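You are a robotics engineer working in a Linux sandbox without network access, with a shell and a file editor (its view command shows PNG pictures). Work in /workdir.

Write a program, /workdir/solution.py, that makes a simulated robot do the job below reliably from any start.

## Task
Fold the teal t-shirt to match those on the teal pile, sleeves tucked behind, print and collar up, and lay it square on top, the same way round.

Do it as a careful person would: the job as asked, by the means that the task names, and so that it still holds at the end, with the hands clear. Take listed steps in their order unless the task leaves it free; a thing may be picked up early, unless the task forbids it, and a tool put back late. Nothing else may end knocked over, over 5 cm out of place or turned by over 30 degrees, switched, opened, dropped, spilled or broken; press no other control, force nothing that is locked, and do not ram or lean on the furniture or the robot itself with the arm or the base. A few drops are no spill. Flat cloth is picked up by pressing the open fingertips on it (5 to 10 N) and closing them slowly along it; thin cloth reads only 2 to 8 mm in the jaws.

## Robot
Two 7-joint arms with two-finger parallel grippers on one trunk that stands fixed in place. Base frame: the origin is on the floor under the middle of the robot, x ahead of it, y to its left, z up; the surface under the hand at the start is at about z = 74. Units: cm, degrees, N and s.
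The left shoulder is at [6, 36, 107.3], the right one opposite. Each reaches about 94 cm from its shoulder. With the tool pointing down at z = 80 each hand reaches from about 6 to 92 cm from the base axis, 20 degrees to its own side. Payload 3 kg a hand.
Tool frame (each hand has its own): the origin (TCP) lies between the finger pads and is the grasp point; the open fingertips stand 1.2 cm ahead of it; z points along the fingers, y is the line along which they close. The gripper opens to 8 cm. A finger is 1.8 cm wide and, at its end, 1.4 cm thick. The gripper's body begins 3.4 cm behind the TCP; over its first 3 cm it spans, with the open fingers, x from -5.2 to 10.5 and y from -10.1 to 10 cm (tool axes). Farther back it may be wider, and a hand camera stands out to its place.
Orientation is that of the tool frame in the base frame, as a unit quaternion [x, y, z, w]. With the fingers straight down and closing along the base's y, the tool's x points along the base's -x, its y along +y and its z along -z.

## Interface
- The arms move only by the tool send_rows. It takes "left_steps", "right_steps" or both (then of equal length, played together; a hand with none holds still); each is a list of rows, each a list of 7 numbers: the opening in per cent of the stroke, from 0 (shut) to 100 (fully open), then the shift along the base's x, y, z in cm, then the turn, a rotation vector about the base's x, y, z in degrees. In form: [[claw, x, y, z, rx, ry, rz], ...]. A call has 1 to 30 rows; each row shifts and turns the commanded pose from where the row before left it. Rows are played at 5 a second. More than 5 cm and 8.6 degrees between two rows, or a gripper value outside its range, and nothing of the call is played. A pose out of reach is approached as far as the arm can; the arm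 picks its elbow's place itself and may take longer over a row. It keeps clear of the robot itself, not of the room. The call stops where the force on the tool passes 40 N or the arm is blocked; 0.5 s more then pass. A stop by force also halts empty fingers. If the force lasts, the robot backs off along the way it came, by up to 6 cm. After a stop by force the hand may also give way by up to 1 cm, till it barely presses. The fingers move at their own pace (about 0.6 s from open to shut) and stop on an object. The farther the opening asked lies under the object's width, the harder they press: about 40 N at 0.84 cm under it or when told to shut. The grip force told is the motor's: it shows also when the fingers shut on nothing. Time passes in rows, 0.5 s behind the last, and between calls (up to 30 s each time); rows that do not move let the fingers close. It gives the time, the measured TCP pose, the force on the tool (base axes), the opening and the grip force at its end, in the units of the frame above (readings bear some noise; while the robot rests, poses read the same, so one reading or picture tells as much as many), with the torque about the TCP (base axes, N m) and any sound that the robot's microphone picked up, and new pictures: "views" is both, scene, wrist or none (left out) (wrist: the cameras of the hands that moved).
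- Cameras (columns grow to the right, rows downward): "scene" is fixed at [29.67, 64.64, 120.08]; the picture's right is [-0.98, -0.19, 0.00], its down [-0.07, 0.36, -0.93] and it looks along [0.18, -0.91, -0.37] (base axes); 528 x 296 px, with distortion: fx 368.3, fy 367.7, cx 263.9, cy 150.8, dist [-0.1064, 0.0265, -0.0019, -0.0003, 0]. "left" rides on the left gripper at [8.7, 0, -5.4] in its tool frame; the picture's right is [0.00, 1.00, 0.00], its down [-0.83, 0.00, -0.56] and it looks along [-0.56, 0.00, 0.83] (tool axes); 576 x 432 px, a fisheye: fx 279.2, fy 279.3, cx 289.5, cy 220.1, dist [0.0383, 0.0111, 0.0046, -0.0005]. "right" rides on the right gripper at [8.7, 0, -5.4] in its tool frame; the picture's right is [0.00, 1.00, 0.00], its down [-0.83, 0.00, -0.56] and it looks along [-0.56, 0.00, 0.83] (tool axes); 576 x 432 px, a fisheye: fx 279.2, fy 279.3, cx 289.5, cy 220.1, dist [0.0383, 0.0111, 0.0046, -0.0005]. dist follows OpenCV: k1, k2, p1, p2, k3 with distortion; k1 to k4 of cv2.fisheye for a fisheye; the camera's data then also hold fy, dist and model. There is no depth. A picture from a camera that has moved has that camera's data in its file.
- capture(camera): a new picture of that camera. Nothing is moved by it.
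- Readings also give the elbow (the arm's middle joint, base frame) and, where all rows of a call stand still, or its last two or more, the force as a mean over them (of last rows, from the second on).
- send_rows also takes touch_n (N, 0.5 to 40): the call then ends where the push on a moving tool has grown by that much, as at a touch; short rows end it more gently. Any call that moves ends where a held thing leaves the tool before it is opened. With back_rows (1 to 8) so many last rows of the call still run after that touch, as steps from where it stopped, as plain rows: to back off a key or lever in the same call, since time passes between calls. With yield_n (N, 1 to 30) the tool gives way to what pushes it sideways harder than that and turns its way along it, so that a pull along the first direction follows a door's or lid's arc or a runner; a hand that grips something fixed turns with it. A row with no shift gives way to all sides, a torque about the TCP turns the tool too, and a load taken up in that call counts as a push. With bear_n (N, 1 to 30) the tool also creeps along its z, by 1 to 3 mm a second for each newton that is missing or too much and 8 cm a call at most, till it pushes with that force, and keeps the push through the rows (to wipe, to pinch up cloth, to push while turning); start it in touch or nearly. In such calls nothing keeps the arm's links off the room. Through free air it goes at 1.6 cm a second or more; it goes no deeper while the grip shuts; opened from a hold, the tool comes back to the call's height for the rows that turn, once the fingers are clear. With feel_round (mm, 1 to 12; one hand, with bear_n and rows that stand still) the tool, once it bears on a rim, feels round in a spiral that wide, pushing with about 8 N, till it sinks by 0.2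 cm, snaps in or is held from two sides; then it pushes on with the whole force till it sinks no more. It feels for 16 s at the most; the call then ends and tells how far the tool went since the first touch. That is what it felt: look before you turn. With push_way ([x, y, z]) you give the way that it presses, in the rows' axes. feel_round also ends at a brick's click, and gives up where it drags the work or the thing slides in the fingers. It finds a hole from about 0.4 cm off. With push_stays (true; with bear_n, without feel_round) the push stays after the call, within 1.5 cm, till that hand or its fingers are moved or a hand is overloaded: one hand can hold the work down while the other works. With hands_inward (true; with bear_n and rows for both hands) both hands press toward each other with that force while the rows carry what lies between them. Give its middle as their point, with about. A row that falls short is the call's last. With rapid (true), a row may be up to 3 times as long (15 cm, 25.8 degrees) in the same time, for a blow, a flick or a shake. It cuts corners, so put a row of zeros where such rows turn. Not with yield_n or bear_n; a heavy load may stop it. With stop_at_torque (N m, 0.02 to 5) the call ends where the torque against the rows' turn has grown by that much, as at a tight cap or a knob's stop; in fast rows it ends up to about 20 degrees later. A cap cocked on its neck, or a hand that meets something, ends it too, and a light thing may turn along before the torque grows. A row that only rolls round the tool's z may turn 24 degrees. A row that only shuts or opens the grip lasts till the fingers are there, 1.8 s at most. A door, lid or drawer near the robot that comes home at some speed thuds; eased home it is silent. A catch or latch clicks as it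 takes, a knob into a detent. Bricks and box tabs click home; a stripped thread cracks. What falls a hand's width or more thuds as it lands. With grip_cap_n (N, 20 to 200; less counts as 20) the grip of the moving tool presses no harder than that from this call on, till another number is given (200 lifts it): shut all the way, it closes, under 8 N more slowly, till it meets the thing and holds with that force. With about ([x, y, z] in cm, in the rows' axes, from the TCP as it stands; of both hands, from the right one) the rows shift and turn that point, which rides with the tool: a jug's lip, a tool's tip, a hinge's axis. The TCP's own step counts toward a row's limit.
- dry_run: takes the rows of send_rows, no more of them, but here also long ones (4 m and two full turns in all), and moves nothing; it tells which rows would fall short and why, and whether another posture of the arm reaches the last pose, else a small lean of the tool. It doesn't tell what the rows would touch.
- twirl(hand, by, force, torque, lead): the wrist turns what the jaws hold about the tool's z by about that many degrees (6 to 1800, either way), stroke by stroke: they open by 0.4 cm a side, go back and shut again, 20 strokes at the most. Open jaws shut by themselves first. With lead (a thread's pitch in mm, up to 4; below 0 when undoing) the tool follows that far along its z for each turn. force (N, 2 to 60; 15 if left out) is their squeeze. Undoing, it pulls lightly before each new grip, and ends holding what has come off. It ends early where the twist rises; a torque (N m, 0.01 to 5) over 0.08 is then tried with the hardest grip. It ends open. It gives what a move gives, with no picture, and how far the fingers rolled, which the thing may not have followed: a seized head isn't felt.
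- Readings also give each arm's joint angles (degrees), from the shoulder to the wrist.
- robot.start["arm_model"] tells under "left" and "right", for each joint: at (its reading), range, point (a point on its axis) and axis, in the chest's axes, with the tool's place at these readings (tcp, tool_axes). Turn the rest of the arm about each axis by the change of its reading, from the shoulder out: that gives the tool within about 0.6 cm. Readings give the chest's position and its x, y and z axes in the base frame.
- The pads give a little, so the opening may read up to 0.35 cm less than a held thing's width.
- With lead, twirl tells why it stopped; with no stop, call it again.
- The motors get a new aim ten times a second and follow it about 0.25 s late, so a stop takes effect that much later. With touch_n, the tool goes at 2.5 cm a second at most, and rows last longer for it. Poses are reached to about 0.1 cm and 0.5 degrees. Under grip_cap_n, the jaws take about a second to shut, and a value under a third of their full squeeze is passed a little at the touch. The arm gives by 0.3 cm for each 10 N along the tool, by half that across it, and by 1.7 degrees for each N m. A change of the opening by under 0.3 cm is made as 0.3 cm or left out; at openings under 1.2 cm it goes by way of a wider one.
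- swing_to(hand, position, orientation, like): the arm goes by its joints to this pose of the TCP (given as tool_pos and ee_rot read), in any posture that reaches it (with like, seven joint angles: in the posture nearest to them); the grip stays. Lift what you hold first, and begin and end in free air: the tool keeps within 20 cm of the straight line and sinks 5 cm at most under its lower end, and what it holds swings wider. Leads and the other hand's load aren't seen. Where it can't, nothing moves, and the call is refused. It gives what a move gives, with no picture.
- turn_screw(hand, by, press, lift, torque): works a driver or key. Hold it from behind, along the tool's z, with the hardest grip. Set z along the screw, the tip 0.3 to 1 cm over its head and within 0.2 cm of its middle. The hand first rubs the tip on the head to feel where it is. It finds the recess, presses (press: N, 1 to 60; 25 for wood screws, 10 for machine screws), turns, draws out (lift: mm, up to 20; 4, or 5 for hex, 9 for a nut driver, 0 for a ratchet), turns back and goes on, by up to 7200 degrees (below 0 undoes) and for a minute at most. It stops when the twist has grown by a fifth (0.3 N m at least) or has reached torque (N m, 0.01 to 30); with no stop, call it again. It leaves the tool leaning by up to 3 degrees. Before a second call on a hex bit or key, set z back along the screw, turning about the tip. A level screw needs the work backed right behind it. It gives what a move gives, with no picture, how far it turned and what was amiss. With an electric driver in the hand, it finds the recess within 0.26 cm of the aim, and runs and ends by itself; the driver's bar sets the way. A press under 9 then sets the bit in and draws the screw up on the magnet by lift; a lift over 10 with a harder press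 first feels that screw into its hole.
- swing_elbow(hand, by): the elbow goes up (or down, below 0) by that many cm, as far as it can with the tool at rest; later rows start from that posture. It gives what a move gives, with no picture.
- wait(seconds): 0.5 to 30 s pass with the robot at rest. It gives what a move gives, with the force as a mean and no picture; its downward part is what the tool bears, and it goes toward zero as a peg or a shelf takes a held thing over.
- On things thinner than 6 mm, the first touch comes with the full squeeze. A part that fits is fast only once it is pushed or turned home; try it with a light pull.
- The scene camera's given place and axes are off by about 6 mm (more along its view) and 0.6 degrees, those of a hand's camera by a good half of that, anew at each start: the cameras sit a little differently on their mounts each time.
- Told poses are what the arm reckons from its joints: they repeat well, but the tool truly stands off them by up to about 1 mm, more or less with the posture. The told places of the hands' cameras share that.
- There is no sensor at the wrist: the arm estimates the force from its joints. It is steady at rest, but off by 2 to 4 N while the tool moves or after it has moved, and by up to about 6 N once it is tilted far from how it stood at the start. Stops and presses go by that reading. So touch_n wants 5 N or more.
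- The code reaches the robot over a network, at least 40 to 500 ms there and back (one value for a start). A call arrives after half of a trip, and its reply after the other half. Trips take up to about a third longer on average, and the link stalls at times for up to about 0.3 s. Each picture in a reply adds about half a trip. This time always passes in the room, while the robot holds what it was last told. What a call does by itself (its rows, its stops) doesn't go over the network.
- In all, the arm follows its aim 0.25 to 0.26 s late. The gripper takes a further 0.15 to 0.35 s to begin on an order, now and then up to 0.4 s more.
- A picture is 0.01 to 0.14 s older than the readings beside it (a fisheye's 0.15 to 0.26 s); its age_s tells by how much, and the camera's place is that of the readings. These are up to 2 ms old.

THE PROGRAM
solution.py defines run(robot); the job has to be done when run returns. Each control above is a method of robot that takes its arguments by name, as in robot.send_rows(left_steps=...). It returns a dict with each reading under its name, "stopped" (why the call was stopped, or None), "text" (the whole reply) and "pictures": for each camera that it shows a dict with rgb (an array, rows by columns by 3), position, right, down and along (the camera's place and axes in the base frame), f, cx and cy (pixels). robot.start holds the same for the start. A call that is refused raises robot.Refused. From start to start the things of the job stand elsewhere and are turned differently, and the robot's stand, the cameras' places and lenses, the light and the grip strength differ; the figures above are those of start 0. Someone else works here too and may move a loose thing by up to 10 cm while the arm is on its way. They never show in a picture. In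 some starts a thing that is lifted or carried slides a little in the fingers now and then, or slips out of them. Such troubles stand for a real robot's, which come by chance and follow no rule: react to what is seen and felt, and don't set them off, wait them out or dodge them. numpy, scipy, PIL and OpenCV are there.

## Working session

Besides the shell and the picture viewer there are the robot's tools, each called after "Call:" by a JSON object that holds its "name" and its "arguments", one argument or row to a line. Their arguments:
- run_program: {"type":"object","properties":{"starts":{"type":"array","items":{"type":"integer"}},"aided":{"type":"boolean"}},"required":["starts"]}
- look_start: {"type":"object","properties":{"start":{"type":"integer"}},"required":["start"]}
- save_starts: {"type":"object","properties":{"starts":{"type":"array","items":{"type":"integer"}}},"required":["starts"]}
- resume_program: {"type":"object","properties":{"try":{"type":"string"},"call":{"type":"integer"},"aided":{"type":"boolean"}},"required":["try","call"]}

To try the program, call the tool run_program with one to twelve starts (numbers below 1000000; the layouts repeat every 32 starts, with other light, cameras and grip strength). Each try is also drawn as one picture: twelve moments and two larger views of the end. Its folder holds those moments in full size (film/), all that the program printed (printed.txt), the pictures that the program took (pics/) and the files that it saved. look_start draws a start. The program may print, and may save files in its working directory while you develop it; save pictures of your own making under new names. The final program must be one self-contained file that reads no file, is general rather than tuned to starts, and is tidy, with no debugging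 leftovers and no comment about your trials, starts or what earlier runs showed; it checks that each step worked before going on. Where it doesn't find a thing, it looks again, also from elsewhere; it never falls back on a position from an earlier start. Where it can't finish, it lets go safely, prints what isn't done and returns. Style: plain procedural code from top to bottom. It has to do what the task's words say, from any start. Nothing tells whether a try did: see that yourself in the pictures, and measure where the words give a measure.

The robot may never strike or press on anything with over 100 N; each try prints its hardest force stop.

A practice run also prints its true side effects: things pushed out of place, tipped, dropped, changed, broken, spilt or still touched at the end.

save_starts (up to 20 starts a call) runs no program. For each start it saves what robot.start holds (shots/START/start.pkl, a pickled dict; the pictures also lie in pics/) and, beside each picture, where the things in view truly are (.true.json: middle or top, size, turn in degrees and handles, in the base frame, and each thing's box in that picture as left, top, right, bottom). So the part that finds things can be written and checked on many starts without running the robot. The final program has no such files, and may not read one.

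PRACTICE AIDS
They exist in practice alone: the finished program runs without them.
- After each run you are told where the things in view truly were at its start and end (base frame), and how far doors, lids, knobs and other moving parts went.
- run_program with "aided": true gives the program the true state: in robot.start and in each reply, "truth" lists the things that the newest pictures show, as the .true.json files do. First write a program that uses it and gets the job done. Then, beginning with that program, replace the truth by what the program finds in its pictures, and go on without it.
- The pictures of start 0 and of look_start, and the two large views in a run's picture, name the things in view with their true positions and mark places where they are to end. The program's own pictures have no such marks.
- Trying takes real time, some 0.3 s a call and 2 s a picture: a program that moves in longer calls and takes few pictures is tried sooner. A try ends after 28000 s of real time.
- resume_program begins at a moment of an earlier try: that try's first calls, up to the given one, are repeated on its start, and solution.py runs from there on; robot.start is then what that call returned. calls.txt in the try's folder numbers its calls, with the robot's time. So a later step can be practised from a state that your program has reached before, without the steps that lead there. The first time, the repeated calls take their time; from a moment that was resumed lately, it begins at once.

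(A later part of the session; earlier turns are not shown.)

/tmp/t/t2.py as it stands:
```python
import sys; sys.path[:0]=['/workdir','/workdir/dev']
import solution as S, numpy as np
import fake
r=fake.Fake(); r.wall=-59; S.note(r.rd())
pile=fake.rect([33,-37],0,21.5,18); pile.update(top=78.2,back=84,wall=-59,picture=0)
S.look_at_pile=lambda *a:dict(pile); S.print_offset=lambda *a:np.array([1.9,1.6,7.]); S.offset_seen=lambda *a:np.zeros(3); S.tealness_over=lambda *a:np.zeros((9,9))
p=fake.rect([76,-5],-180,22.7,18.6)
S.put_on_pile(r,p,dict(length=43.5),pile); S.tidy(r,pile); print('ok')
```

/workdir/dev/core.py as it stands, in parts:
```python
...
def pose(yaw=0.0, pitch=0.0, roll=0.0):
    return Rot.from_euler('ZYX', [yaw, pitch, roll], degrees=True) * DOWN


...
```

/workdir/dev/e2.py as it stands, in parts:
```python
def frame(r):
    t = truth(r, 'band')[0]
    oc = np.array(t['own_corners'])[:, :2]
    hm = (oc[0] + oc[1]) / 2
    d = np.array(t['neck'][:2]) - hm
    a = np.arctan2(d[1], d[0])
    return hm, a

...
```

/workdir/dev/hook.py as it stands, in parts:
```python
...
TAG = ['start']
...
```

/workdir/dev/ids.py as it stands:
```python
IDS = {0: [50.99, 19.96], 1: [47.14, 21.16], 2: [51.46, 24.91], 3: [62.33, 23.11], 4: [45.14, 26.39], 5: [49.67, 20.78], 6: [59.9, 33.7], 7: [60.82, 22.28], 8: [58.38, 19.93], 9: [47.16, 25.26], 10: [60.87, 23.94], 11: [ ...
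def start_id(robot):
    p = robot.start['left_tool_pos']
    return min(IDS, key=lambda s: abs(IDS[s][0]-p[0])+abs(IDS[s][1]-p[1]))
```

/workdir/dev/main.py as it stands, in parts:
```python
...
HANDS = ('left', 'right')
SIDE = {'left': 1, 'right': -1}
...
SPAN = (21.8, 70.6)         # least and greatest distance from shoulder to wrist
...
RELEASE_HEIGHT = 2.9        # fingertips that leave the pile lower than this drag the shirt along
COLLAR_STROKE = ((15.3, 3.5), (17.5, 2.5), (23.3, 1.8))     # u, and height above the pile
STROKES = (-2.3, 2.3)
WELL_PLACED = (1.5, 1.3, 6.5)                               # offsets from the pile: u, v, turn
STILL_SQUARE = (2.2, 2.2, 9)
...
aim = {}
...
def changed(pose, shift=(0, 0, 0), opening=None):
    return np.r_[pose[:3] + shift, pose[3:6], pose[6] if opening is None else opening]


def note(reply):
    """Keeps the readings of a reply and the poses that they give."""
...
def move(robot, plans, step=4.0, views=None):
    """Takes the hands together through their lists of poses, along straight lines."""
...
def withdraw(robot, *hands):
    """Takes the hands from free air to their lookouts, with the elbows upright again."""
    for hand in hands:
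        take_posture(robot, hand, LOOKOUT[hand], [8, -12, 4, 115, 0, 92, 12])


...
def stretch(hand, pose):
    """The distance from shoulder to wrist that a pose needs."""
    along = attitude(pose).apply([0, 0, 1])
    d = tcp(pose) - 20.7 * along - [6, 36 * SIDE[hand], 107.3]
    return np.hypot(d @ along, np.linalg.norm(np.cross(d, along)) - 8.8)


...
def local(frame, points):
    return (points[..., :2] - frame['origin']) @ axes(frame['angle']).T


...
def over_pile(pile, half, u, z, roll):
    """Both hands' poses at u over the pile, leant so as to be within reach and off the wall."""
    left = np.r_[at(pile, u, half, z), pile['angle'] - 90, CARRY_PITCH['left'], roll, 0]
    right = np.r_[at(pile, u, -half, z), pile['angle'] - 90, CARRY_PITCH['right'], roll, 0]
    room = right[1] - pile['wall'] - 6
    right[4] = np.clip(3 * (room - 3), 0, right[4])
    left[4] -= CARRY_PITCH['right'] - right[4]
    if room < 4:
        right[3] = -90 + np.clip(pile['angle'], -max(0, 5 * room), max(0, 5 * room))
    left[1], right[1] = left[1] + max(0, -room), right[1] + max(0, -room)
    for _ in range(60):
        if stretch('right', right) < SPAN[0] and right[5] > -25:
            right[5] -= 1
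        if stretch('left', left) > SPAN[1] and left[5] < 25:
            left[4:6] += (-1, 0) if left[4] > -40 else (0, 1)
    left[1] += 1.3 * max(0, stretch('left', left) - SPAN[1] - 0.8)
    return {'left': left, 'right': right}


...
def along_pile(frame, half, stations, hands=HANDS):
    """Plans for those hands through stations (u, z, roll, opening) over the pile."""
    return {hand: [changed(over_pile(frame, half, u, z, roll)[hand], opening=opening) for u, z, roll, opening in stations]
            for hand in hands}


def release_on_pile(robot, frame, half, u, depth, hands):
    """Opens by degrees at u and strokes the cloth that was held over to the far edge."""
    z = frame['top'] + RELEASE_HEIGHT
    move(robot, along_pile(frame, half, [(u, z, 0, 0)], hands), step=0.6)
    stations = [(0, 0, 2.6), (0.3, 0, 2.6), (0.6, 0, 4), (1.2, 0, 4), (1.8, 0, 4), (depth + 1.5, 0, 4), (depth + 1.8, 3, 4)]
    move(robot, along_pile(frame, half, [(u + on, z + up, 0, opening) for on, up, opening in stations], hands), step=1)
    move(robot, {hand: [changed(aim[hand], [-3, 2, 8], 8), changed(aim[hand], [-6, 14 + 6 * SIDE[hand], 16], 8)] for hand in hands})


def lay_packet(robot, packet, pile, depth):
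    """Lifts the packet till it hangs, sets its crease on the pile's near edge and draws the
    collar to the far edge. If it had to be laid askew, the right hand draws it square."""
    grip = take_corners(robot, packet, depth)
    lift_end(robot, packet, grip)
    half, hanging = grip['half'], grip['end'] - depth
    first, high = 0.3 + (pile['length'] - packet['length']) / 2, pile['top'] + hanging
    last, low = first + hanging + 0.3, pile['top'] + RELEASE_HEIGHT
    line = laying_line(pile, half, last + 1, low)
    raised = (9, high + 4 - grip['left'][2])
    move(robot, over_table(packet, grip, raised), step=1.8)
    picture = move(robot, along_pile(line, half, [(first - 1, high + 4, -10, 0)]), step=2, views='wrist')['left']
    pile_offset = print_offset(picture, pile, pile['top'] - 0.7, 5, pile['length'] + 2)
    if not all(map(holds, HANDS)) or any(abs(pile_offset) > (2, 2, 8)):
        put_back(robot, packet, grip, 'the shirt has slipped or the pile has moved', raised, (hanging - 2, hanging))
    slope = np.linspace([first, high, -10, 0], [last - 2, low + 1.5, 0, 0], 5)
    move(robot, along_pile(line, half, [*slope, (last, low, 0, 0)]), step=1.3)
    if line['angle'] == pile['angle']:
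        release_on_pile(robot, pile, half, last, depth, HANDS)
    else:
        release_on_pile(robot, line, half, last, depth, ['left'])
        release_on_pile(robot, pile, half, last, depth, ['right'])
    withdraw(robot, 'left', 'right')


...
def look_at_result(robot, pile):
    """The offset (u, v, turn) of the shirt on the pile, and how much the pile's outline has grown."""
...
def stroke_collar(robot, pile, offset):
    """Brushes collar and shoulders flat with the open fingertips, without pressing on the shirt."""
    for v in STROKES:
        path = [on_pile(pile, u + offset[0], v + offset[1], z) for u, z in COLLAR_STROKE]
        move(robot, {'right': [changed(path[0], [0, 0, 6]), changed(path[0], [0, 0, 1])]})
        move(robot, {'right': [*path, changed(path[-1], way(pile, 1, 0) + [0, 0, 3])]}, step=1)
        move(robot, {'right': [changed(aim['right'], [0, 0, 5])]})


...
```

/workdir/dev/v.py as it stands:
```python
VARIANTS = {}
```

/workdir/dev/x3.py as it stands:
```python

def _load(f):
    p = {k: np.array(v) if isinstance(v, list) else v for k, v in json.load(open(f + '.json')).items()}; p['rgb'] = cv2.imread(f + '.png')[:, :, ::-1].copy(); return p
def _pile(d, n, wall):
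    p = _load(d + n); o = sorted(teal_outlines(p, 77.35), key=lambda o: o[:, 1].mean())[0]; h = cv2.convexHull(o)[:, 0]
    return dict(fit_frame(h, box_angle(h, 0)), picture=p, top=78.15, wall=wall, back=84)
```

View /workdir/pics/m.png

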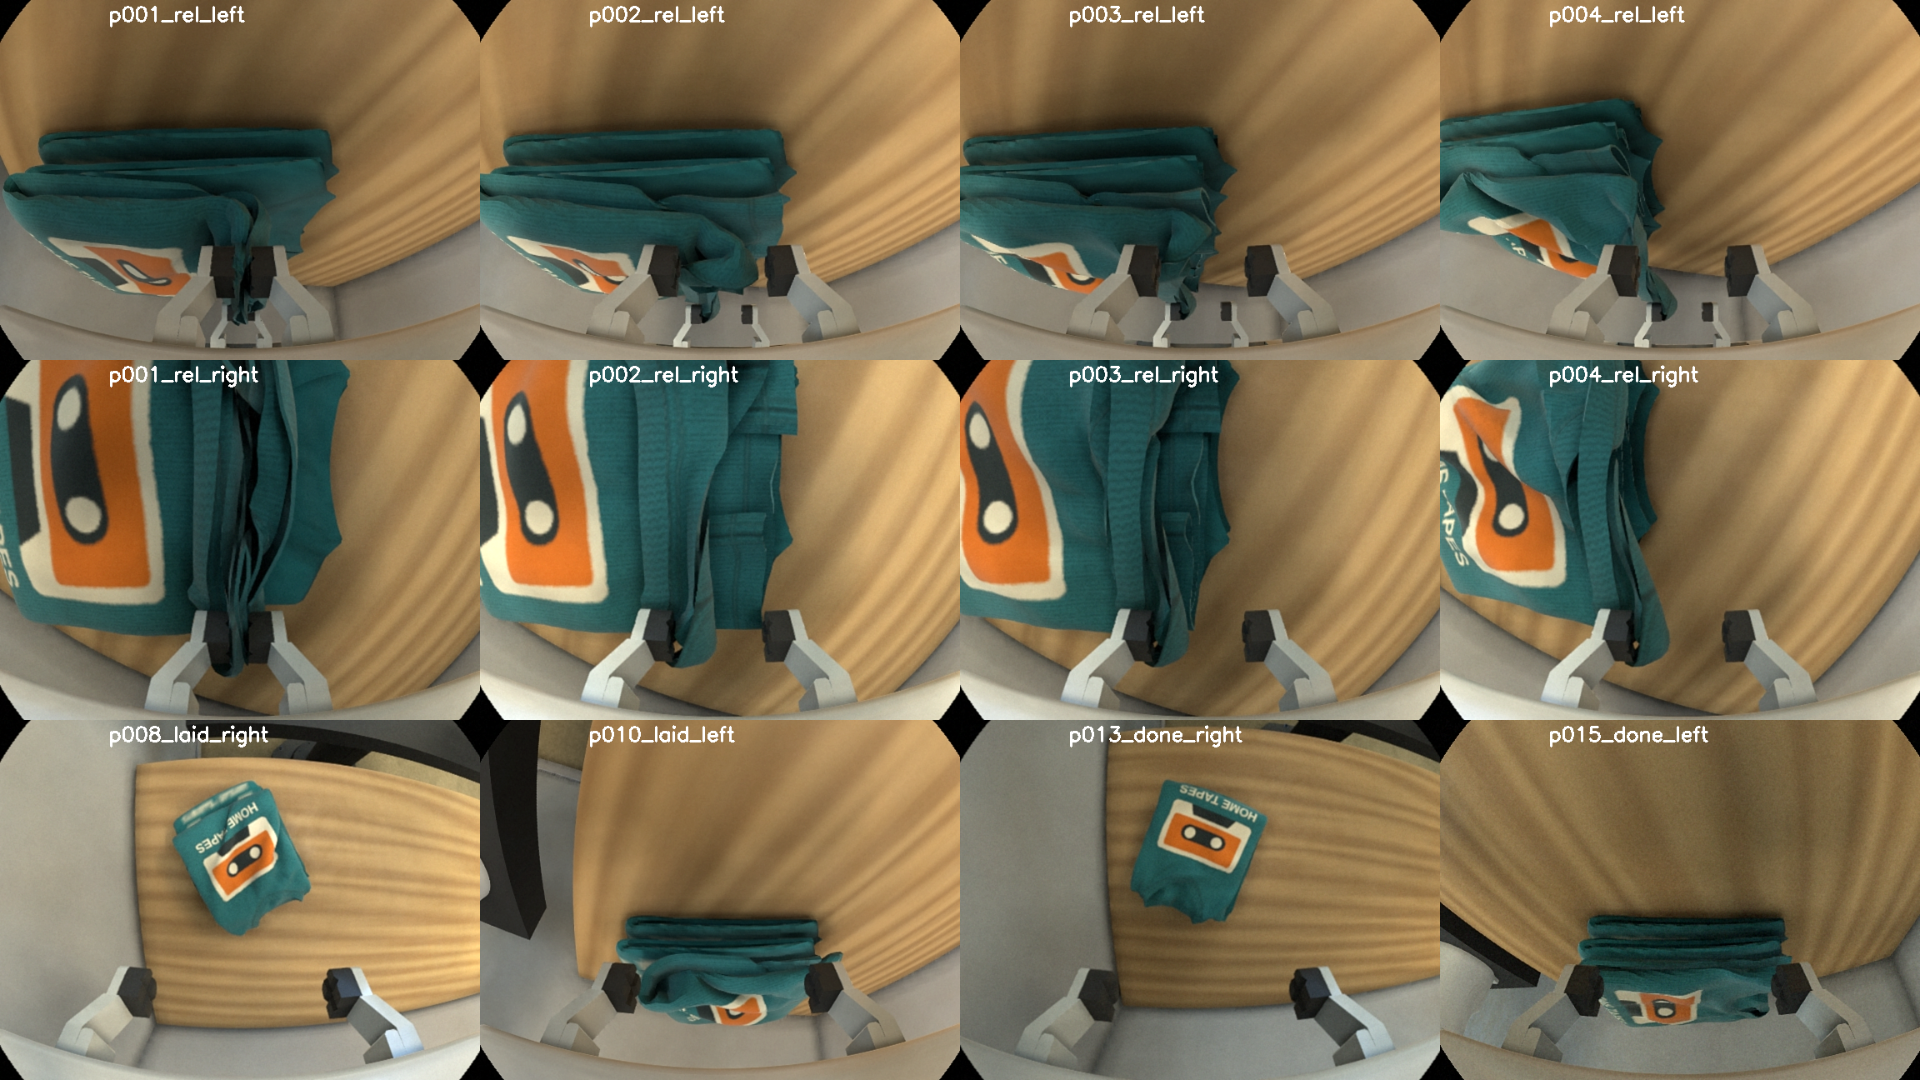

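```bash
cd /workdir/dev; echo 0 > counter.txt; cat > x4.py <<'P'

def EXPERIMENT(robot):
    note(robot.start)
    k = int(open('/workdir/dev/counter.txt').read()); 
    try: open('/workdir/dev/counter.txt', 'w').write(str(k + 1))
    except Exception as e: print(e)
    pile = _pile('/workdir/runs/028_start27/pics/', '058_right', -59.65)
    for h in HANDS: aim[h][6] = 0
    (ul, vl), (ur, vr) = local(pile, aim['left']), local(pile, aim['right'])
    u, half, z, depth = (ul + ur) / 2, (vl - vr) / 2, aim['left'][2], 6.6
    TAG[0] = 'rel'
    move(robot, along_pile(pile, half, [(u, z, 0, 0)]), step=0.6)
    st = [(0, 0, 0, 0, 2.6), (0.3, 0, 0, 0, 2.6), (0.6, 0, 0, 0, 4), (1.2, 0, 0, 0, 4), (1.8, 0, 0, 0, 4)]
    st += [[(3.5, 0, 0, 0, 4), (6, 3.5, 0, 0, 4), (8.1, 4, 0, 0, 4), (8.4, 4, 3, 0, 4)],
           [(1.8, 0, 3, 0, 4), (1.2, 0, 1, 0, 4), (1.2, 0, 0, 0, 4), (8.1, 0, 0, 0, 4), (8.4, 0, 3, 0, 4)],
           [(3, 0, 0.4, -12, 4), (8.1, 0, 0.4, -12, 4), (8.4, 0, 3, -12, 4)],
           [(3, 0, 0, 0, 4), (3, 0, 0, 0, 8), (3, 0, 0, 0, 8), (3, 0, 0, 0, 8), (3, 0, 0, 0, 8), (10.1, 0, 0, 0, 8), (10.4, 0, 3, 0, 8)]][k % 4]
    plans = {h: [changed(over_pile(pile, half + out, u + on, z + up, roll)[h], opening=o) for on, out, up, roll, o in st] for h in HANDS}
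    move(robot, plans, step=1, views='wrist')
    move(robot, {hand: [changed(aim[hand], [-3, 2, 8], 8), changed(aim[hand], [-6, 14 + 6 * SIDE[hand], 16], 8)] for hand in HANDS})
    withdraw(robot, 'left', 'right')
    TAG[0] = 'laid'; print('variant', k, look_at_result(robot, pile))
P
cat main.py ids.py v.py hook.py x3.py x4.py > ../solution.py; python -c "import ast;ast.parse(open('../solution.py').read())"
```

```text
(no output)
```

Call:
{"name": "resume_program", "arguments": {
  "try": "028_start27",
  "call": 51,
  "aided": true
}}

```text
start 27: the program ran to its end; ended at 184 s after 6 calls; force stops 0; side effects: none; picture: runs/031_start27/film.png
truly, at the start (base frame, cm): teal band t-shirt middle [53.6, 4.0, 74.2], its own corners (two of the hem, then the upper outer ends) [[35.7, -18.2, 74.2], [26.8, 13.9, 74.2], [58.0, 31.3, 74.3], [71.4, -17.3, 74.3]], the middle of its top edge [73.1, 9.3, 74.2], 100% lying open; folded teal t-shirt middle [42.8, -38.2, 77.1], turned -62.0 degrees; folded teal t-shirt middle [43.4, -37.7, 75.0], turned -65.0 degrees; cleaning caddy middle [45.6, 49.0, 75.3], turned -90.0 degrees
truly, at the end (base frame, cm): teal band t-shirt middle [44.7, -38.8, 79.5], its own corners (two of the hem, then the upper outer ends) [[50.8, -31.6, 79.0], [52.2, -37.4, 79.1], [46.4, -34.6, 79.8], [47.0, -42.4, 79.0]], the middle of its top edge [55.4, -35.0, 76.4], 28% lying open; folded teal t-shirt middle [42.8, -38.1, 77.1], turned -62.0 degrees; folded teal t-shirt middle [43.4, -37.7, 75.0], turned -65.0 degrees
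variant 0 (array([ 4.2, -2.6,  0. ]), np.float64(2.403854174313796))
```

Call:
{"name": "resume_program", "arguments": {
  "try": "028_start27",
  "call": 51,
  "aided": true
}}

```text
start 27: the program ran to its end; ended at 185 s after 6 calls; force stops 0; side effects: none; picture: runs/032_start27/film.png
truly, at the start (base frame, cm): teal band t-shirt middle [53.6, 4.0, 74.2], its own corners (two of the hem, then the upper outer ends) [[35.7, -18.2, 74.2], [26.8, 13.9, 74.2], [58.0, 31.3, 74.3], [71.4, -17.3, 74.3]], the middle of its top edge [73.1, 9.3, 74.2], 100% lying open; folded teal t-shirt middle [42.8, -38.2, 77.1], turned -62.0 degrees; folded teal t-shirt middle [43.4, -37.7, 75.0], turned -65.0 degrees; cleaning caddy middle [45.6, 49.0, 75.3], turned -90.0 degrees
truly, at the end (base frame, cm): teal band t-shirt middle [44.8, -37.6, 79.4], its own corners (two of the hem, then the upper outer ends) [[50.8, -31.5, 78.9], [52.1, -37.2, 79.0], [47.1, -32.1, 79.6], [46.8, -42.3, 79.0]], the middle of its top edge [53.6, -31.4, 75.3], 26% lying open; folded teal t-shirt middle [42.8, -38.1, 77.1], turned -62.0 degrees; folded teal t-shirt middle [43.4, -37.7, 75.0], turned -65.0 degrees
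variant 1 (array([4.86112694, 0.02330855, 9.        ]), np.float64(2.408060250593408))
```

Call:
{"name": "resume_program", "arguments": {
  "try": "028_start27",
  "call": 51,
  "aided": true
}}

```text
start 27: the program ran to its end; ended at 185 s after 6 calls; force stops 0; side effects: none; picture: runs/033_start27/film.png
truly, at the start (base frame, cm): teal band t-shirt middle [53.6, 4.0, 74.2], its own corners (two of the hem, then the upper outer ends) [[35.7, -18.2, 74.2], [26.8, 13.9, 74.2], [58.0, 31.3, 74.3], [71.4, -17.3, 74.3]], the middle of its top edge [73.1, 9.3, 74.2], 100% lying open; folded teal t-shirt middle [42.8, -38.2, 77.1], turned -62.0 degrees; folded teal t-shirt middle [43.4, -37.7, 75.0], turned -65.0 degrees; cleaning caddy middle [45.6, 49.0, 75.3], turned -90.0 degrees
truly, at the end (base frame, cm): teal band t-shirt middle [44.4, -37.9, 79.4], its own corners (two of the hem, then the upper outer ends) [[50.8, -31.6, 78.9], [52.2, -37.3, 79.1], [46.3, -32.2, 79.8], [46.8, -42.3, 79.1]], the middle of its top edge [53.7, -32.2, 76.0], 27% lying open; folded teal t-shirt middle [42.8, -38.1, 77.1], turned -62.0 degrees; folded teal t-shirt middle [43.4, -37.7, 75.0], turned -65.0 degrees
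variant 2 (array([ 4.05951911, -0.33569228,  6.        ]), np.float64(2.295564581798075))
```

Call:
{"name": "resume_program", "arguments": {
  "try": "028_start27",
  "call": 51,
  "aided": true
}}

```text
start 27: the program ran to its end; ended at 186 s after 6 calls; force stops 0; side effects: none; picture: runs/034_start27/film.png
truly, at the start (base frame, cm): teal band t-shirt middle [53.6, 4.0, 74.2], its own corners (two of the hem, then the upper outer ends) [[35.7, -18.2, 74.2], [26.8, 13.9, 74.2], [58.0, 31.3, 74.3], [71.4, -17.3, 74.3]], the middle of its top edge [73.1, 9.3, 74.2], 100% lying open; folded teal t-shirt middle [42.8, -38.2, 77.1], turned -62.0 degrees; folded teal t-shirt middle [43.4, -37.7, 75.0], turned -65.0 degrees; cleaning caddy middle [45.6, 49.0, 75.3], turned -90.0 degrees
truly, at the end (base frame, cm): teal band t-shirt middle [42.7, -38.5, 79.4], its own corners (two of the hem, then the upper outer ends) [[50.7, -31.6, 79.0], [52.2, -37.3, 79.3], [42.2, -33.4, 80.1], [46.7, -42.3, 79.0]], the middle of its top edge [52.7, -33.9, 78.6], 27% lying open; folded teal t-shirt middle [42.8, -38.1, 77.1], turned -62.0 degrees; folded teal t-shirt middle [43.4, -37.7, 75.0], turned -65.0 degrees
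variant 3 (array([ 0.78788825, -0.26252905, -3.        ]), np.float64(1.0041434836085656))
```

```bash
cd /workdir/runs; python - <<'P'
import cv2,numpy as np,glob
def C(f,x0=130,y0=200):
    im=cv2.convertScaleAbs(cv2.imread(f),alpha=1.8)[y0:y0+216,x0:x0+288]
    return cv2.putText(cv2.resize(im,(480,360),interpolation=cv2.INTER_CUBIC),f[:3]+f.split('/')[-1][:-4],(10,25),0,0.7,(255,255,255),2)
a=[C(f) for f in sorted(glob.glob('030_start27/p*_rel_right.png'))]
b=[C(glob.glob('%03d_start27/p*_rel_right.png'%r)[0]) for r in (31,32,33,34)]
c=[C(glob.glob('%03d_start27/p*_laid_right.png'%r)[0],170,60) for r in (31,32,33,34)]
cv2.imwrite('/workdir/pics/m.png',np.vstack([np.hstack(r) for r in (a,b,c)]))
P
```

```text
(no output)
```

View /workdir/pics/m.png

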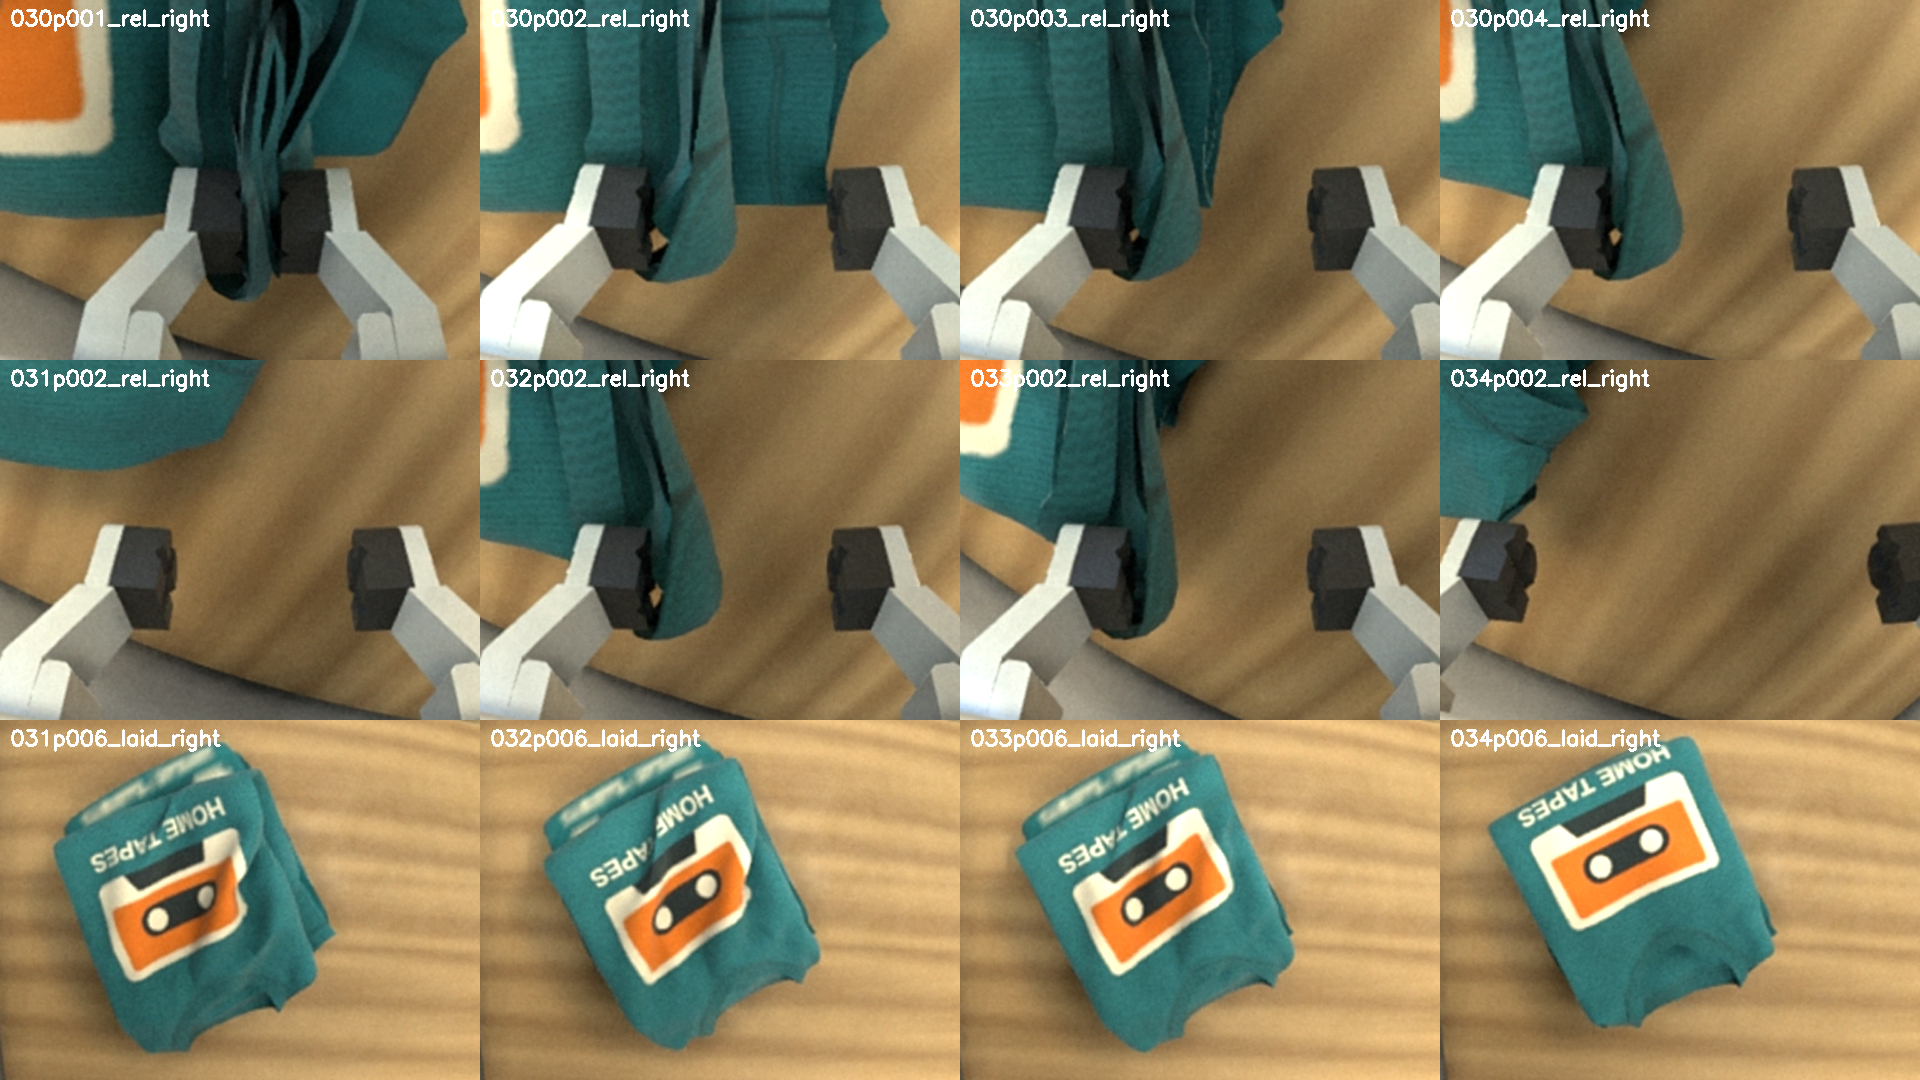

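```bash
cd /workdir/dev; python - <<'P'
s=open('main.py').read()
i=s.index('def release_on_pile('); j=s.index('def lay_packet(')
s=s[:i]+'''def release_on_pile(robot, frame, half, u, depth, hands):
    """Opens by degrees at u and strokes the cloth that was held over to the far edge. On the
    way the jaws open wide for a moment, which sheds a corner that is caught on a pad."""
    z = frame['top'] + RELEASE_HEIGHT
    move(robot, along_pile(frame, half, [(u, z, 0, 0)], hands), step=0.6)
    loosen = [(0, 2.6), (0.3, 2.6), (0.6, 4), (1.2, 4), (1.8, 4), (3, 4)]
    shed = [(3, 8)] * 4 + [(3.5, 7), (4, 6), (4.5, 5), (5, 4)]
    stations = [(u + on, z, 0, opening) for on, opening in [*loosen, *shed, (depth + 1.5, 4)]]
    move(robot, along_pile(frame, half, [*stations, (u + depth + 1.8, z + 3, 0, 4)], hands), step=1)
    move(robot, {hand: [changed(aim[hand], [-3, 2, 8], 8), changed(aim[hand], [-6, 14 + 6 * SIDE[hand], 16], 8)] for hand in hands})


'''+s[j:]
s=s.replace("STROKES = (-2.3, 2.3)\n","").replace("for v in STROKES:","for v in (-2.3, 2.3):")
open('main.py','w').write(s)
P
cat > x4.py <<'P'

def EXPERIMENT(robot):
    note(robot.start)
    pile = _pile('/workdir/runs/028_start27/pics/', '058_right', -59.65)
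    for h in HANDS: aim[h][6] = 0
    (ul, vl), (ur, vr) = local(pile, aim['left']), local(pile, aim['right'])
    pile['top'] = aim['left'][2] - RELEASE_HEIGHT
    release_on_pile(robot, pile, (vl - vr) / 2, (ul + ur) / 2, 6.6, HANDS)
    withdraw(robot, 'left', 'right')
    TAG[0] = 'laid'; print(look_at_result(robot, pile))
P
cat main.py ids.py v.py hook.py x3.py x4.py > ../solution.py; cd /tmp/t; timeout 200 python t2.py
```

```text
ok
```

Call:
{"name": "resume_program", "arguments": {
  "try": "028_start27",
  "call": 51,
  "aided": true
}}

```text
start 27: the program ran to its end; ended at 185 s after 6 calls; force stops 0; side effects: none; picture: runs/035_start27/film.png
truly, at the start (base frame, cm): teal band t-shirt middle [53.6, 4.0, 74.2], its own corners (two of the hem, then the upper outer ends) [[35.7, -18.2, 74.2], [26.8, 13.9, 74.2], [58.0, 31.3, 74.3], [71.4, -17.3, 74.3]], the middle of its top edge [73.1, 9.3, 74.2], 100% lying open; folded teal t-shirt middle [42.8, -38.2, 77.1], turned -62.0 degrees; folded teal t-shirt middle [43.4, -37.7, 75.0], turned -65.0 degrees; cleaning caddy middle [45.6, 49.0, 75.3], turned -90.0 degrees
truly, at the end (base frame, cm): teal band t-shirt middle [44.5, -37.8, 79.4], its own corners (two of the hem, then the upper outer ends) [[50.8, -31.6, 79.0], [52.2, -37.3, 79.1], [45.6, -32.6, 79.7], [46.9, -42.3, 79.1]], the middle of its top edge [53.7, -32.0, 75.9], 27% lying open; folded teal t-shirt middle [42.8, -38.1, 77.1], turned -62.0 degrees; folded teal t-shirt middle [43.4, -37.7, 75.0], turned -65.0 degrees
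(array([ 4.25842349, -0.31478659,  6.        ]), np.float64(2.4578378932253884))
```

```bash
cd /workdir/dev; echo 0 > counter.txt; cat > x4.py <<'P'

def EXPERIMENT(robot):
    note(robot.start)
    k = int(open('/workdir/dev/counter.txt').read()); open('/workdir/dev/counter.txt', 'w').write(str(k + 1))
    pile = _pile('/workdir/runs/028_start27/pics/', '058_right', -59.65)
    for h in HANDS: aim[h][6] = 0
    (ul, vl), (ur, vr) = local(pile, aim['left']), local(pile, aim['right'])
    u, half, z, depth = (ul + ur) / 2, (vl - vr) / 2, aim['left'][2], 6.6
    TAG[0] = 'rel'
    move(robot, along_pile(pile, half, [(u, z, 0, 0)]), step=0.6)
    st = [(0, 2.6), (0.3, 2.6), (0.6, 4), (1.2, 4), (1.8, 4)]
    st += [[(2.4, 5.3), (3, 6.6), (3.6, 8), (4.2, 8), (5, 8)], [(2.5, 4)] + [(2.5, 8)] * 4][k % 2]
    move(robot, along_pile(pile, half, [(u + on, z, 0, o) for on, o in st]), step=1, views='wrist')
    move(robot, along_pile(pile, half, [(u + 10.1, z, 0, 8), (u + 10.4, z + 3, 0, 8)]), step=1, views='wrist')
    TAG[0] = 'laid'; print('variant', k)
P
cat main.py ids.py v.py hook.py x3.py x4.py > ../solution.py; python -c "import ast;ast.parse(open('../solution.py').read())"
```

```text
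(no output)
```

Call:
{"name": "resume_program", "arguments": {
  "try": "028_start27",
  "call": 51,
  "aided": true
}}

```text
start 27: the program ran to its end; ended at 177 s after 3 calls; force stops 0; side effects: band tee is still touched; picture: runs/036_start27/film.png
truly, at the start (base frame, cm): teal band t-shirt middle [53.6, 4.0, 74.2], its own corners (two of the hem, then the upper outer ends) [[35.7, -18.2, 74.2], [26.8, 13.9, 74.2], [58.0, 31.3, 74.3], [71.4, -17.3, 74.3]], the middle of its top edge [73.1, 9.3, 74.2], 100% lying open; folded teal t-shirt middle [42.8, -38.2, 77.1], turned -62.0 degrees; folded teal t-shirt middle [43.4, -37.7, 75.0], turned -65.0 degrees; cleaning caddy middle [45.6, 49.0, 75.3], turned -90.0 degrees
truly, at the end (base frame, cm): teal band t-shirt middle [44.7, -37.9, 80.1], its own corners (two of the hem, then the upper outer ends) [[50.8, -31.5, 79.2], [52.1, -37.2, 79.3], [45.4, -33.3, 80.2], [46.9, -42.3, 79.1]], the middle of its top edge [51.2, -35.2, 84.5], 24% lying open; folded teal t-shirt middle [42.8, -38.1, 77.1], turned -62.0 degrees; folded teal t-shirt middle [43.4, -37.7, 75.0], turned -65.0 degrees
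variant 0
```

Call:
{"name": "resume_program", "arguments": {
  "try": "028_start27",
  "call": 51,
  "aided": true
}}

```text
start 27: the program ran to its end; ended at 178 s after 3 calls; force stops 0; side effects: band tee is still touched; picture: runs/037_start27/film.png
truly, at the start (base frame, cm): teal band t-shirt middle [53.6, 4.0, 74.2], its own corners (two of the hem, then the upper outer ends) [[35.7, -18.2, 74.2], [26.8, 13.9, 74.2], [58.0, 31.3, 74.3], [71.4, -17.3, 74.3]], the middle of its top edge [73.1, 9.3, 74.2], 100% lying open; folded teal t-shirt middle [42.8, -38.2, 77.1], turned -62.0 degrees; folded teal t-shirt middle [43.4, -37.7, 75.0], turned -65.0 degrees; cleaning caddy middle [45.6, 49.0, 75.3], turned -90.0 degrees
truly, at the end (base frame, cm): teal band t-shirt middle [44.7, -37.9, 80.1], its own corners (two of the hem, then the upper outer ends) [[50.8, -31.6, 79.2], [52.1, -37.3, 79.3], [45.3, -33.4, 80.2], [46.9, -42.3, 79.1]], the middle of its top edge [51.4, -35.0, 84.3], 24% lying open; folded teal t-shirt middle [42.8, -38.1, 77.1], turned -62.0 degrees; folded teal t-shirt middle [43.4, -37.7, 75.0], turned -65.0 degrees
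variant 1
```

```bash
cd /workdir/runs; python - <<'P'
import cv2,numpy as np,glob
def C(f,x0=60,y0=140):
    im=cv2.convertScaleAbs(cv2.imread(f),alpha=1.8)[y0:y0+288,x0:x0+384]
    return cv2.putText(cv2.resize(im,(480,360),interpolation=cv2.INTER_CUBIC),f[:3]+f.split('/')[-1][:-4],(10,25),0,0.7,(255,255,255),2)
a=[C(f) for f in sorted(glob.glob('03[67]_start27/p*_rel_right.png'))]
cv2.imwrite('/workdir/pics/m.png',np.hstack(a))
P
```

```text
(no output)
```

View /workdir/pics/m.png

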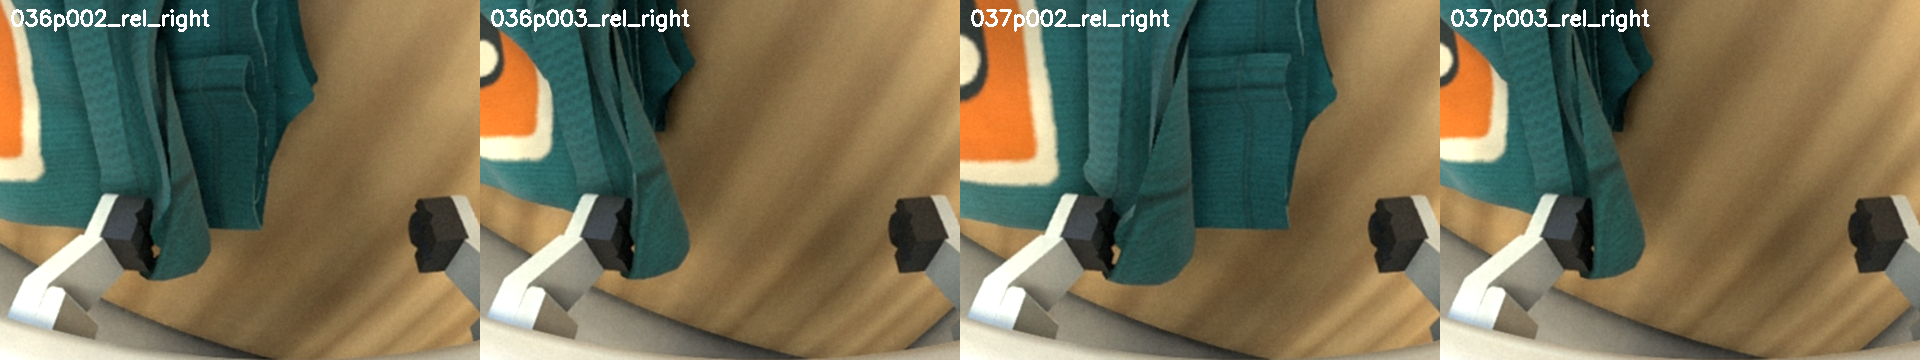

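```bash
cd /workdir/dev; echo 0 > counter.txt; cat > x4.py <<'P'

def EXPERIMENT(robot):
    note(robot.start)
    k = int(open('/workdir/dev/counter.txt').read()); open('/workdir/dev/counter.txt', 'w').write(str(k + 1))
    pile = _pile('/workdir/runs/028_start27/pics/', '058_right', -59.65)
    for h in HANDS: aim[h][6] = 0
    (ul, vl), (ur, vr) = local(pile, aim['left']), local(pile, aim['right'])
    u, half, z, depth = (ul + ur) / 2, (vl - vr) / 2, aim['left'][2], 6.6
    TAG[0] = 'rel'
    move(robot, along_pile(pile, half, [(u, z, 0, 0)]), step=0.6)
    st = [(0, 0, 0, 2.6), (0.3, 0, 0, 2.6), (0.6, 0, 0, 4), (1.2, 0, 0, 4)]
    st += [[(1.2, -1.8, 0, 4), (1.2, -1.8, 0, 4), (0.4, -1.8, 0, 4), (0.4, -1.8, 0, 4), (0.4, 0, 0, 4), (1.8, 0, 0, 4)],
           [(1.2, 0.6, -20, 3), (0.8, 0.6, -38, 3), (0.8, 0.6, -38, 3), (0.8, 0.6, -38, 3), (1.2, 0.6, -20, 3), (1.8, 0, 0, 4)]][k % 2]
    move(robot, along_pile(pile, half, [(u + on, z + up, r, o) for on, up, r, o in st]), step=1)
    move(robot, along_pile(pile, half, [(u + 8.1, z, 0, 4), (u + 8.4, z + 3, 0, 4)]), step=1)
    TAG[0] = 'laid'; print('variant', k)
P
cat main.py ids.py v.py hook.py x3.py x4.py > ../solution.py; python -c "import ast;ast.parse(open('../solution.py').read())"
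```

```text
(no output)
```

Call:
{"name": "resume_program", "arguments": {
  "try": "028_start27",
  "call": 51,
  "aided": true
}}

```text
start 27: the program ran to its end; ended at 177 s after 3 calls; force stops 0; side effects: none; picture: runs/038_start27/film.png
truly, at the start (base frame, cm): teal band t-shirt middle [53.6, 4.0, 74.2], its own corners (two of the hem, then the upper outer ends) [[35.7, -18.2, 74.2], [26.8, 13.9, 74.2], [58.0, 31.3, 74.3], [71.4, -17.3, 74.3]], the middle of its top edge [73.1, 9.3, 74.2], 100% lying open; folded teal t-shirt middle [42.8, -38.2, 77.1], turned -62.0 degrees; folded teal t-shirt middle [43.4, -37.7, 75.0], turned -65.0 degrees; cleaning caddy middle [45.6, 49.0, 75.3], turned -90.0 degrees
truly, at the end (base frame, cm): teal band t-shirt middle [42.6, -38.5, 79.4], its own corners (two of the hem, then the upper outer ends) [[50.6, -31.4, 79.0], [52.1, -37.4, 79.2], [42.1, -33.4, 80.1], [46.7, -42.3, 79.0]], the middle of its top edge [52.7, -34.1, 78.8], 27% lying open; folded teal t-shirt middle [42.8, -38.1, 77.1], turned -62.0 degrees; folded teal t-shirt middle [43.4, -37.7, 75.0], turned -65.0 degrees
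variant 0
```

Call:
{"name": "resume_program", "arguments": {
  "try": "028_start27",
  "call": 51,
  "aided": true
}}

```text
start 27: the program ran to its end; ended at 179 s after 3 calls; force stops 0; side effects: none; picture: runs/039_start27/film.png
truly, at the start (base frame, cm): teal band t-shirt middle [53.6, 4.0, 74.2], its own corners (two of the hem, then the upper outer ends) [[35.7, -18.2, 74.2], [26.8, 13.9, 74.2], [58.0, 31.3, 74.3], [71.4, -17.3, 74.3]], the middle of its top edge [73.1, 9.3, 74.2], 100% lying open; folded teal t-shirt middle [42.8, -38.2, 77.1], turned -62.0 degrees; folded teal t-shirt middle [43.4, -37.7, 75.0], turned -65.0 degrees; cleaning caddy middle [45.6, 49.0, 75.3], turned -90.0 degrees
truly, at the end (base frame, cm): teal band t-shirt middle [42.6, -38.5, 79.4], its own corners (two of the hem, then the upper outer ends) [[50.7, -31.5, 79.0], [52.0, -37.3, 79.3], [42.2, -33.4, 80.1], [46.7, -42.3, 79.0]], the middle of its top edge [52.7, -33.9, 78.8], 27% lying open; folded teal t-shirt middle [42.8, -38.1, 77.1], turned -62.0 degrees; folded teal t-shirt middle [43.4, -37.7, 75.0], turned -65.0 degrees
variant 1
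```

```bash
cd /workdir/dev; python - <<'P'
s=open('main.py').read()
i=s.index('def release_on_pile('); j=s.index('def lay_packet(')
s=s[:i]+'''def release_on_pile(robot, frame, half, u, depth, hands):
    """Opens by degrees at u, dips out from under a corner that may be caught on a pad, and
    strokes the cloth that was held over to the far edge."""
    z = frame['top'] + RELEASE_HEIGHT
    move(robot, along_pile(frame, half, [(u, z, 0, 0)], hands), step=0.6)
    loosen = [(0, 0, 2.6), (0.3, 0, 2.6), (0.6, 0, 4), (1.2, 0, 4)]
    dip = [(1.2, -1.6, 4)] * 2 + [(0.4, -1.6, 4)] * 2 + [(0.4, 0, 4)]
    stroke = [(1.8, 0, 4), (depth + 1.5, 0, 4), (depth + 1.8, 3, 4)]
    move(robot, along_pile(frame, half, [(u + on, z + up, 0, opening) for on, up, opening in loosen + dip + stroke], hands), step=1)
    move(robot, {hand: [changed(aim[hand], [-3, 2, 8], 8), changed(aim[hand], [-6, 14 + 6 * SIDE[hand], 16], 8)] for hand in hands})


'''+s[j:]
a="""    left[1] += 1.3 * max(0, stretch('left', left) - SPAN[1] - 0.8)
"""
assert a in s
s=s.replace(a,a+"""    for pose in (left, right):
        pose[2] = max(z, pile['top'] + 1.1 + abs(np.sin(np.radians(pose[4:6]))) @ (0.9, 3.4))
""")
a='''"""Both hands' poses at u over the pile, leant so as to be within reach and off the wall."""'''
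assert a in s
s=s.replace(a,'''"""Both hands' poses at u over the pile, leant so as to be within reach and off the wall,
    and high enough for the lower fingertip to clear the pile."""''')
open('main.py','w').write(s)
P
cat > x4.py <<'P'

def EXPERIMENT(robot):
    note(robot.start)
    pile = _pile('/workdir/runs/028_start27/pics/', '058_right', -59.65)
    for h in HANDS: aim[h][6] = 0
    (ul, vl), (ur, vr) = local(pile, aim['left']), local(pile, aim['right'])
    pile['top'] = aim['left'][2] - RELEASE_HEIGHT
    release_on_pile(robot, pile, (vl - vr) / 2, (ul + ur) / 2, 6.6, HANDS)
P
cat main.py ids.py v.py hook.py x3.py x4.py > ../solution.py; cd /tmp/t; timeout 200 python t2.py
```

```text
ok
```

Call:
{"name": "resume_program", "arguments": {
  "try": "028_start27",
  "call": 51,
  "aided": true
}}

```text
start 27: the program ran to its end; ended at 178 s after 3 calls; force stops 0; side effects: none; picture: runs/040_start27/film.png
truly, at the start (base frame, cm): teal band t-shirt middle [53.6, 4.0, 74.2], its own corners (two of the hem, then the upper outer ends) [[35.7, -18.2, 74.2], [26.8, 13.9, 74.2], [58.0, 31.3, 74.3], [71.4, -17.3, 74.3]], the middle of its top edge [73.1, 9.3, 74.2], 100% lying open; folded teal t-shirt middle [42.8, -38.2, 77.1], turned -62.0 degrees; folded teal t-shirt middle [43.4, -37.7, 75.0], turned -65.0 degrees; cleaning caddy middle [45.6, 49.0, 75.3], turned -90.0 degrees
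truly, at the end (base frame, cm): teal band t-shirt middle [42.6, -38.5, 79.4], its own corners (two of the hem, then the upper outer ends) [[50.6, -31.5, 79.0], [52.2, -37.3, 79.2], [42.2, -33.4, 80.1], [46.7, -42.3, 79.0]], the middle of its top edge [52.7, -33.9, 78.7], 27% lying open; folded teal t-shirt middle [42.8, -38.1, 77.1], turned -62.0 degrees; folded teal t-shirt middle [43.4, -37.7, 75.0], turned -65.0 degrees
```

```bash
cd /workdir/dev; cp main.py ../solution.py; grep -n "dbg\|V\[\|open(" ../solution.py; wc -l ../solution.py; diff main_v10.py main.py; cd /tmp/t; timeout 100 python t2.py | tail -5
```

```text
772 ../solution.py
628c628,629
<     """Both hands' poses at u over the pile, leant so as to be within reach and off the wall."""
---
>     """Both hands' poses at u over the pile, leant so as to be within reach and off the wall,
>     and high enough for the lower fingertip to clear the pile."""
642a644,645
>     for pose in (left, right):
>         pose[2] = max(z, pile['top'] + 1.1 + abs(np.sin(np.radians(pose[4:6]))) @ (0.9, 3.4))
663c666,667
<     """Opens by degrees at u and strokes the cloth that was held over to the far edge."""
---
>     """Opens by degrees at u, dips out from under a corner that may be caught on a pad, and
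>     strokes the cloth that was held over to the far edge."""
666,667c670,673
<     stations = [(0, 0, 2.6), (0.3, 0, 2.6), (0.6, 0, 4), (1.2, 0, 4), (1.8, 0, 4), (depth + 1.5, 0, 4), (depth + 1.8, 3, 4)]
<     move(robot, along_pile(frame, half, [(u + on, z + up, 0, opening) for on, up, opening in stations], hands), step=1)
---
>     loosen = [(0, 0, 2.6), (0.3, 0, 2.6), (0.6, 0, 4), (1.2, 0, 4)]
>     dip = [(1.2, -1.6, 4)] * 2 + [(0.4, -1.6, 4)] * 2 + [(0.4, 0, 4)]
>     stroke = [(1.8, 0, 4), (depth + 1.5, 0, 4), (depth + 1.8, 3, 4)]
>     move(robot, along_pile(frame, half, [(u + on, z + up, 0, opening) for on, up, opening in loosen + dip + stroke], hands), step=1)
722,726c728,733
<     """Brushes the collar flat with the open fingertips, without pressing on the shirt."""
<     path = [on_pile(pile, u + offset[0], offset[1], z) for u, z in COLLAR_STROKE]
<     move(robot, {'right': [changed(path[0], [0, 0, 8]), changed(path[0], [0, 0, 1])]})
<     move(robot, {'right': [*path, changed(path[-1], way(pile, 1, 0) + [0, 0, 3])]}, 1.0)
<     move(robot, {'right': [changed(aim['right'], [0, 0, 10])]})
---
>     """Brushes collar and shoulders flat with the open fingertips, without pressing on the shirt."""
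>     for v in (-2.3, 2.3):
>         path = [on_pile(pile, u + offset[0], v + offset[1], z) for u, z in COLLAR_STROKE]
>         move(robot, {'right': [changed(path[0], [0, 0, 6]), changed(path[0], [0, 0, 1])]})
>         move(robot, {'right': [*path, changed(path[-1], way(pile, 1, 0) + [0, 0, 3])]}, step=1)
>         move(robot, {'right': [changed(aim['right'], [0, 0, 5])]})
ok
```

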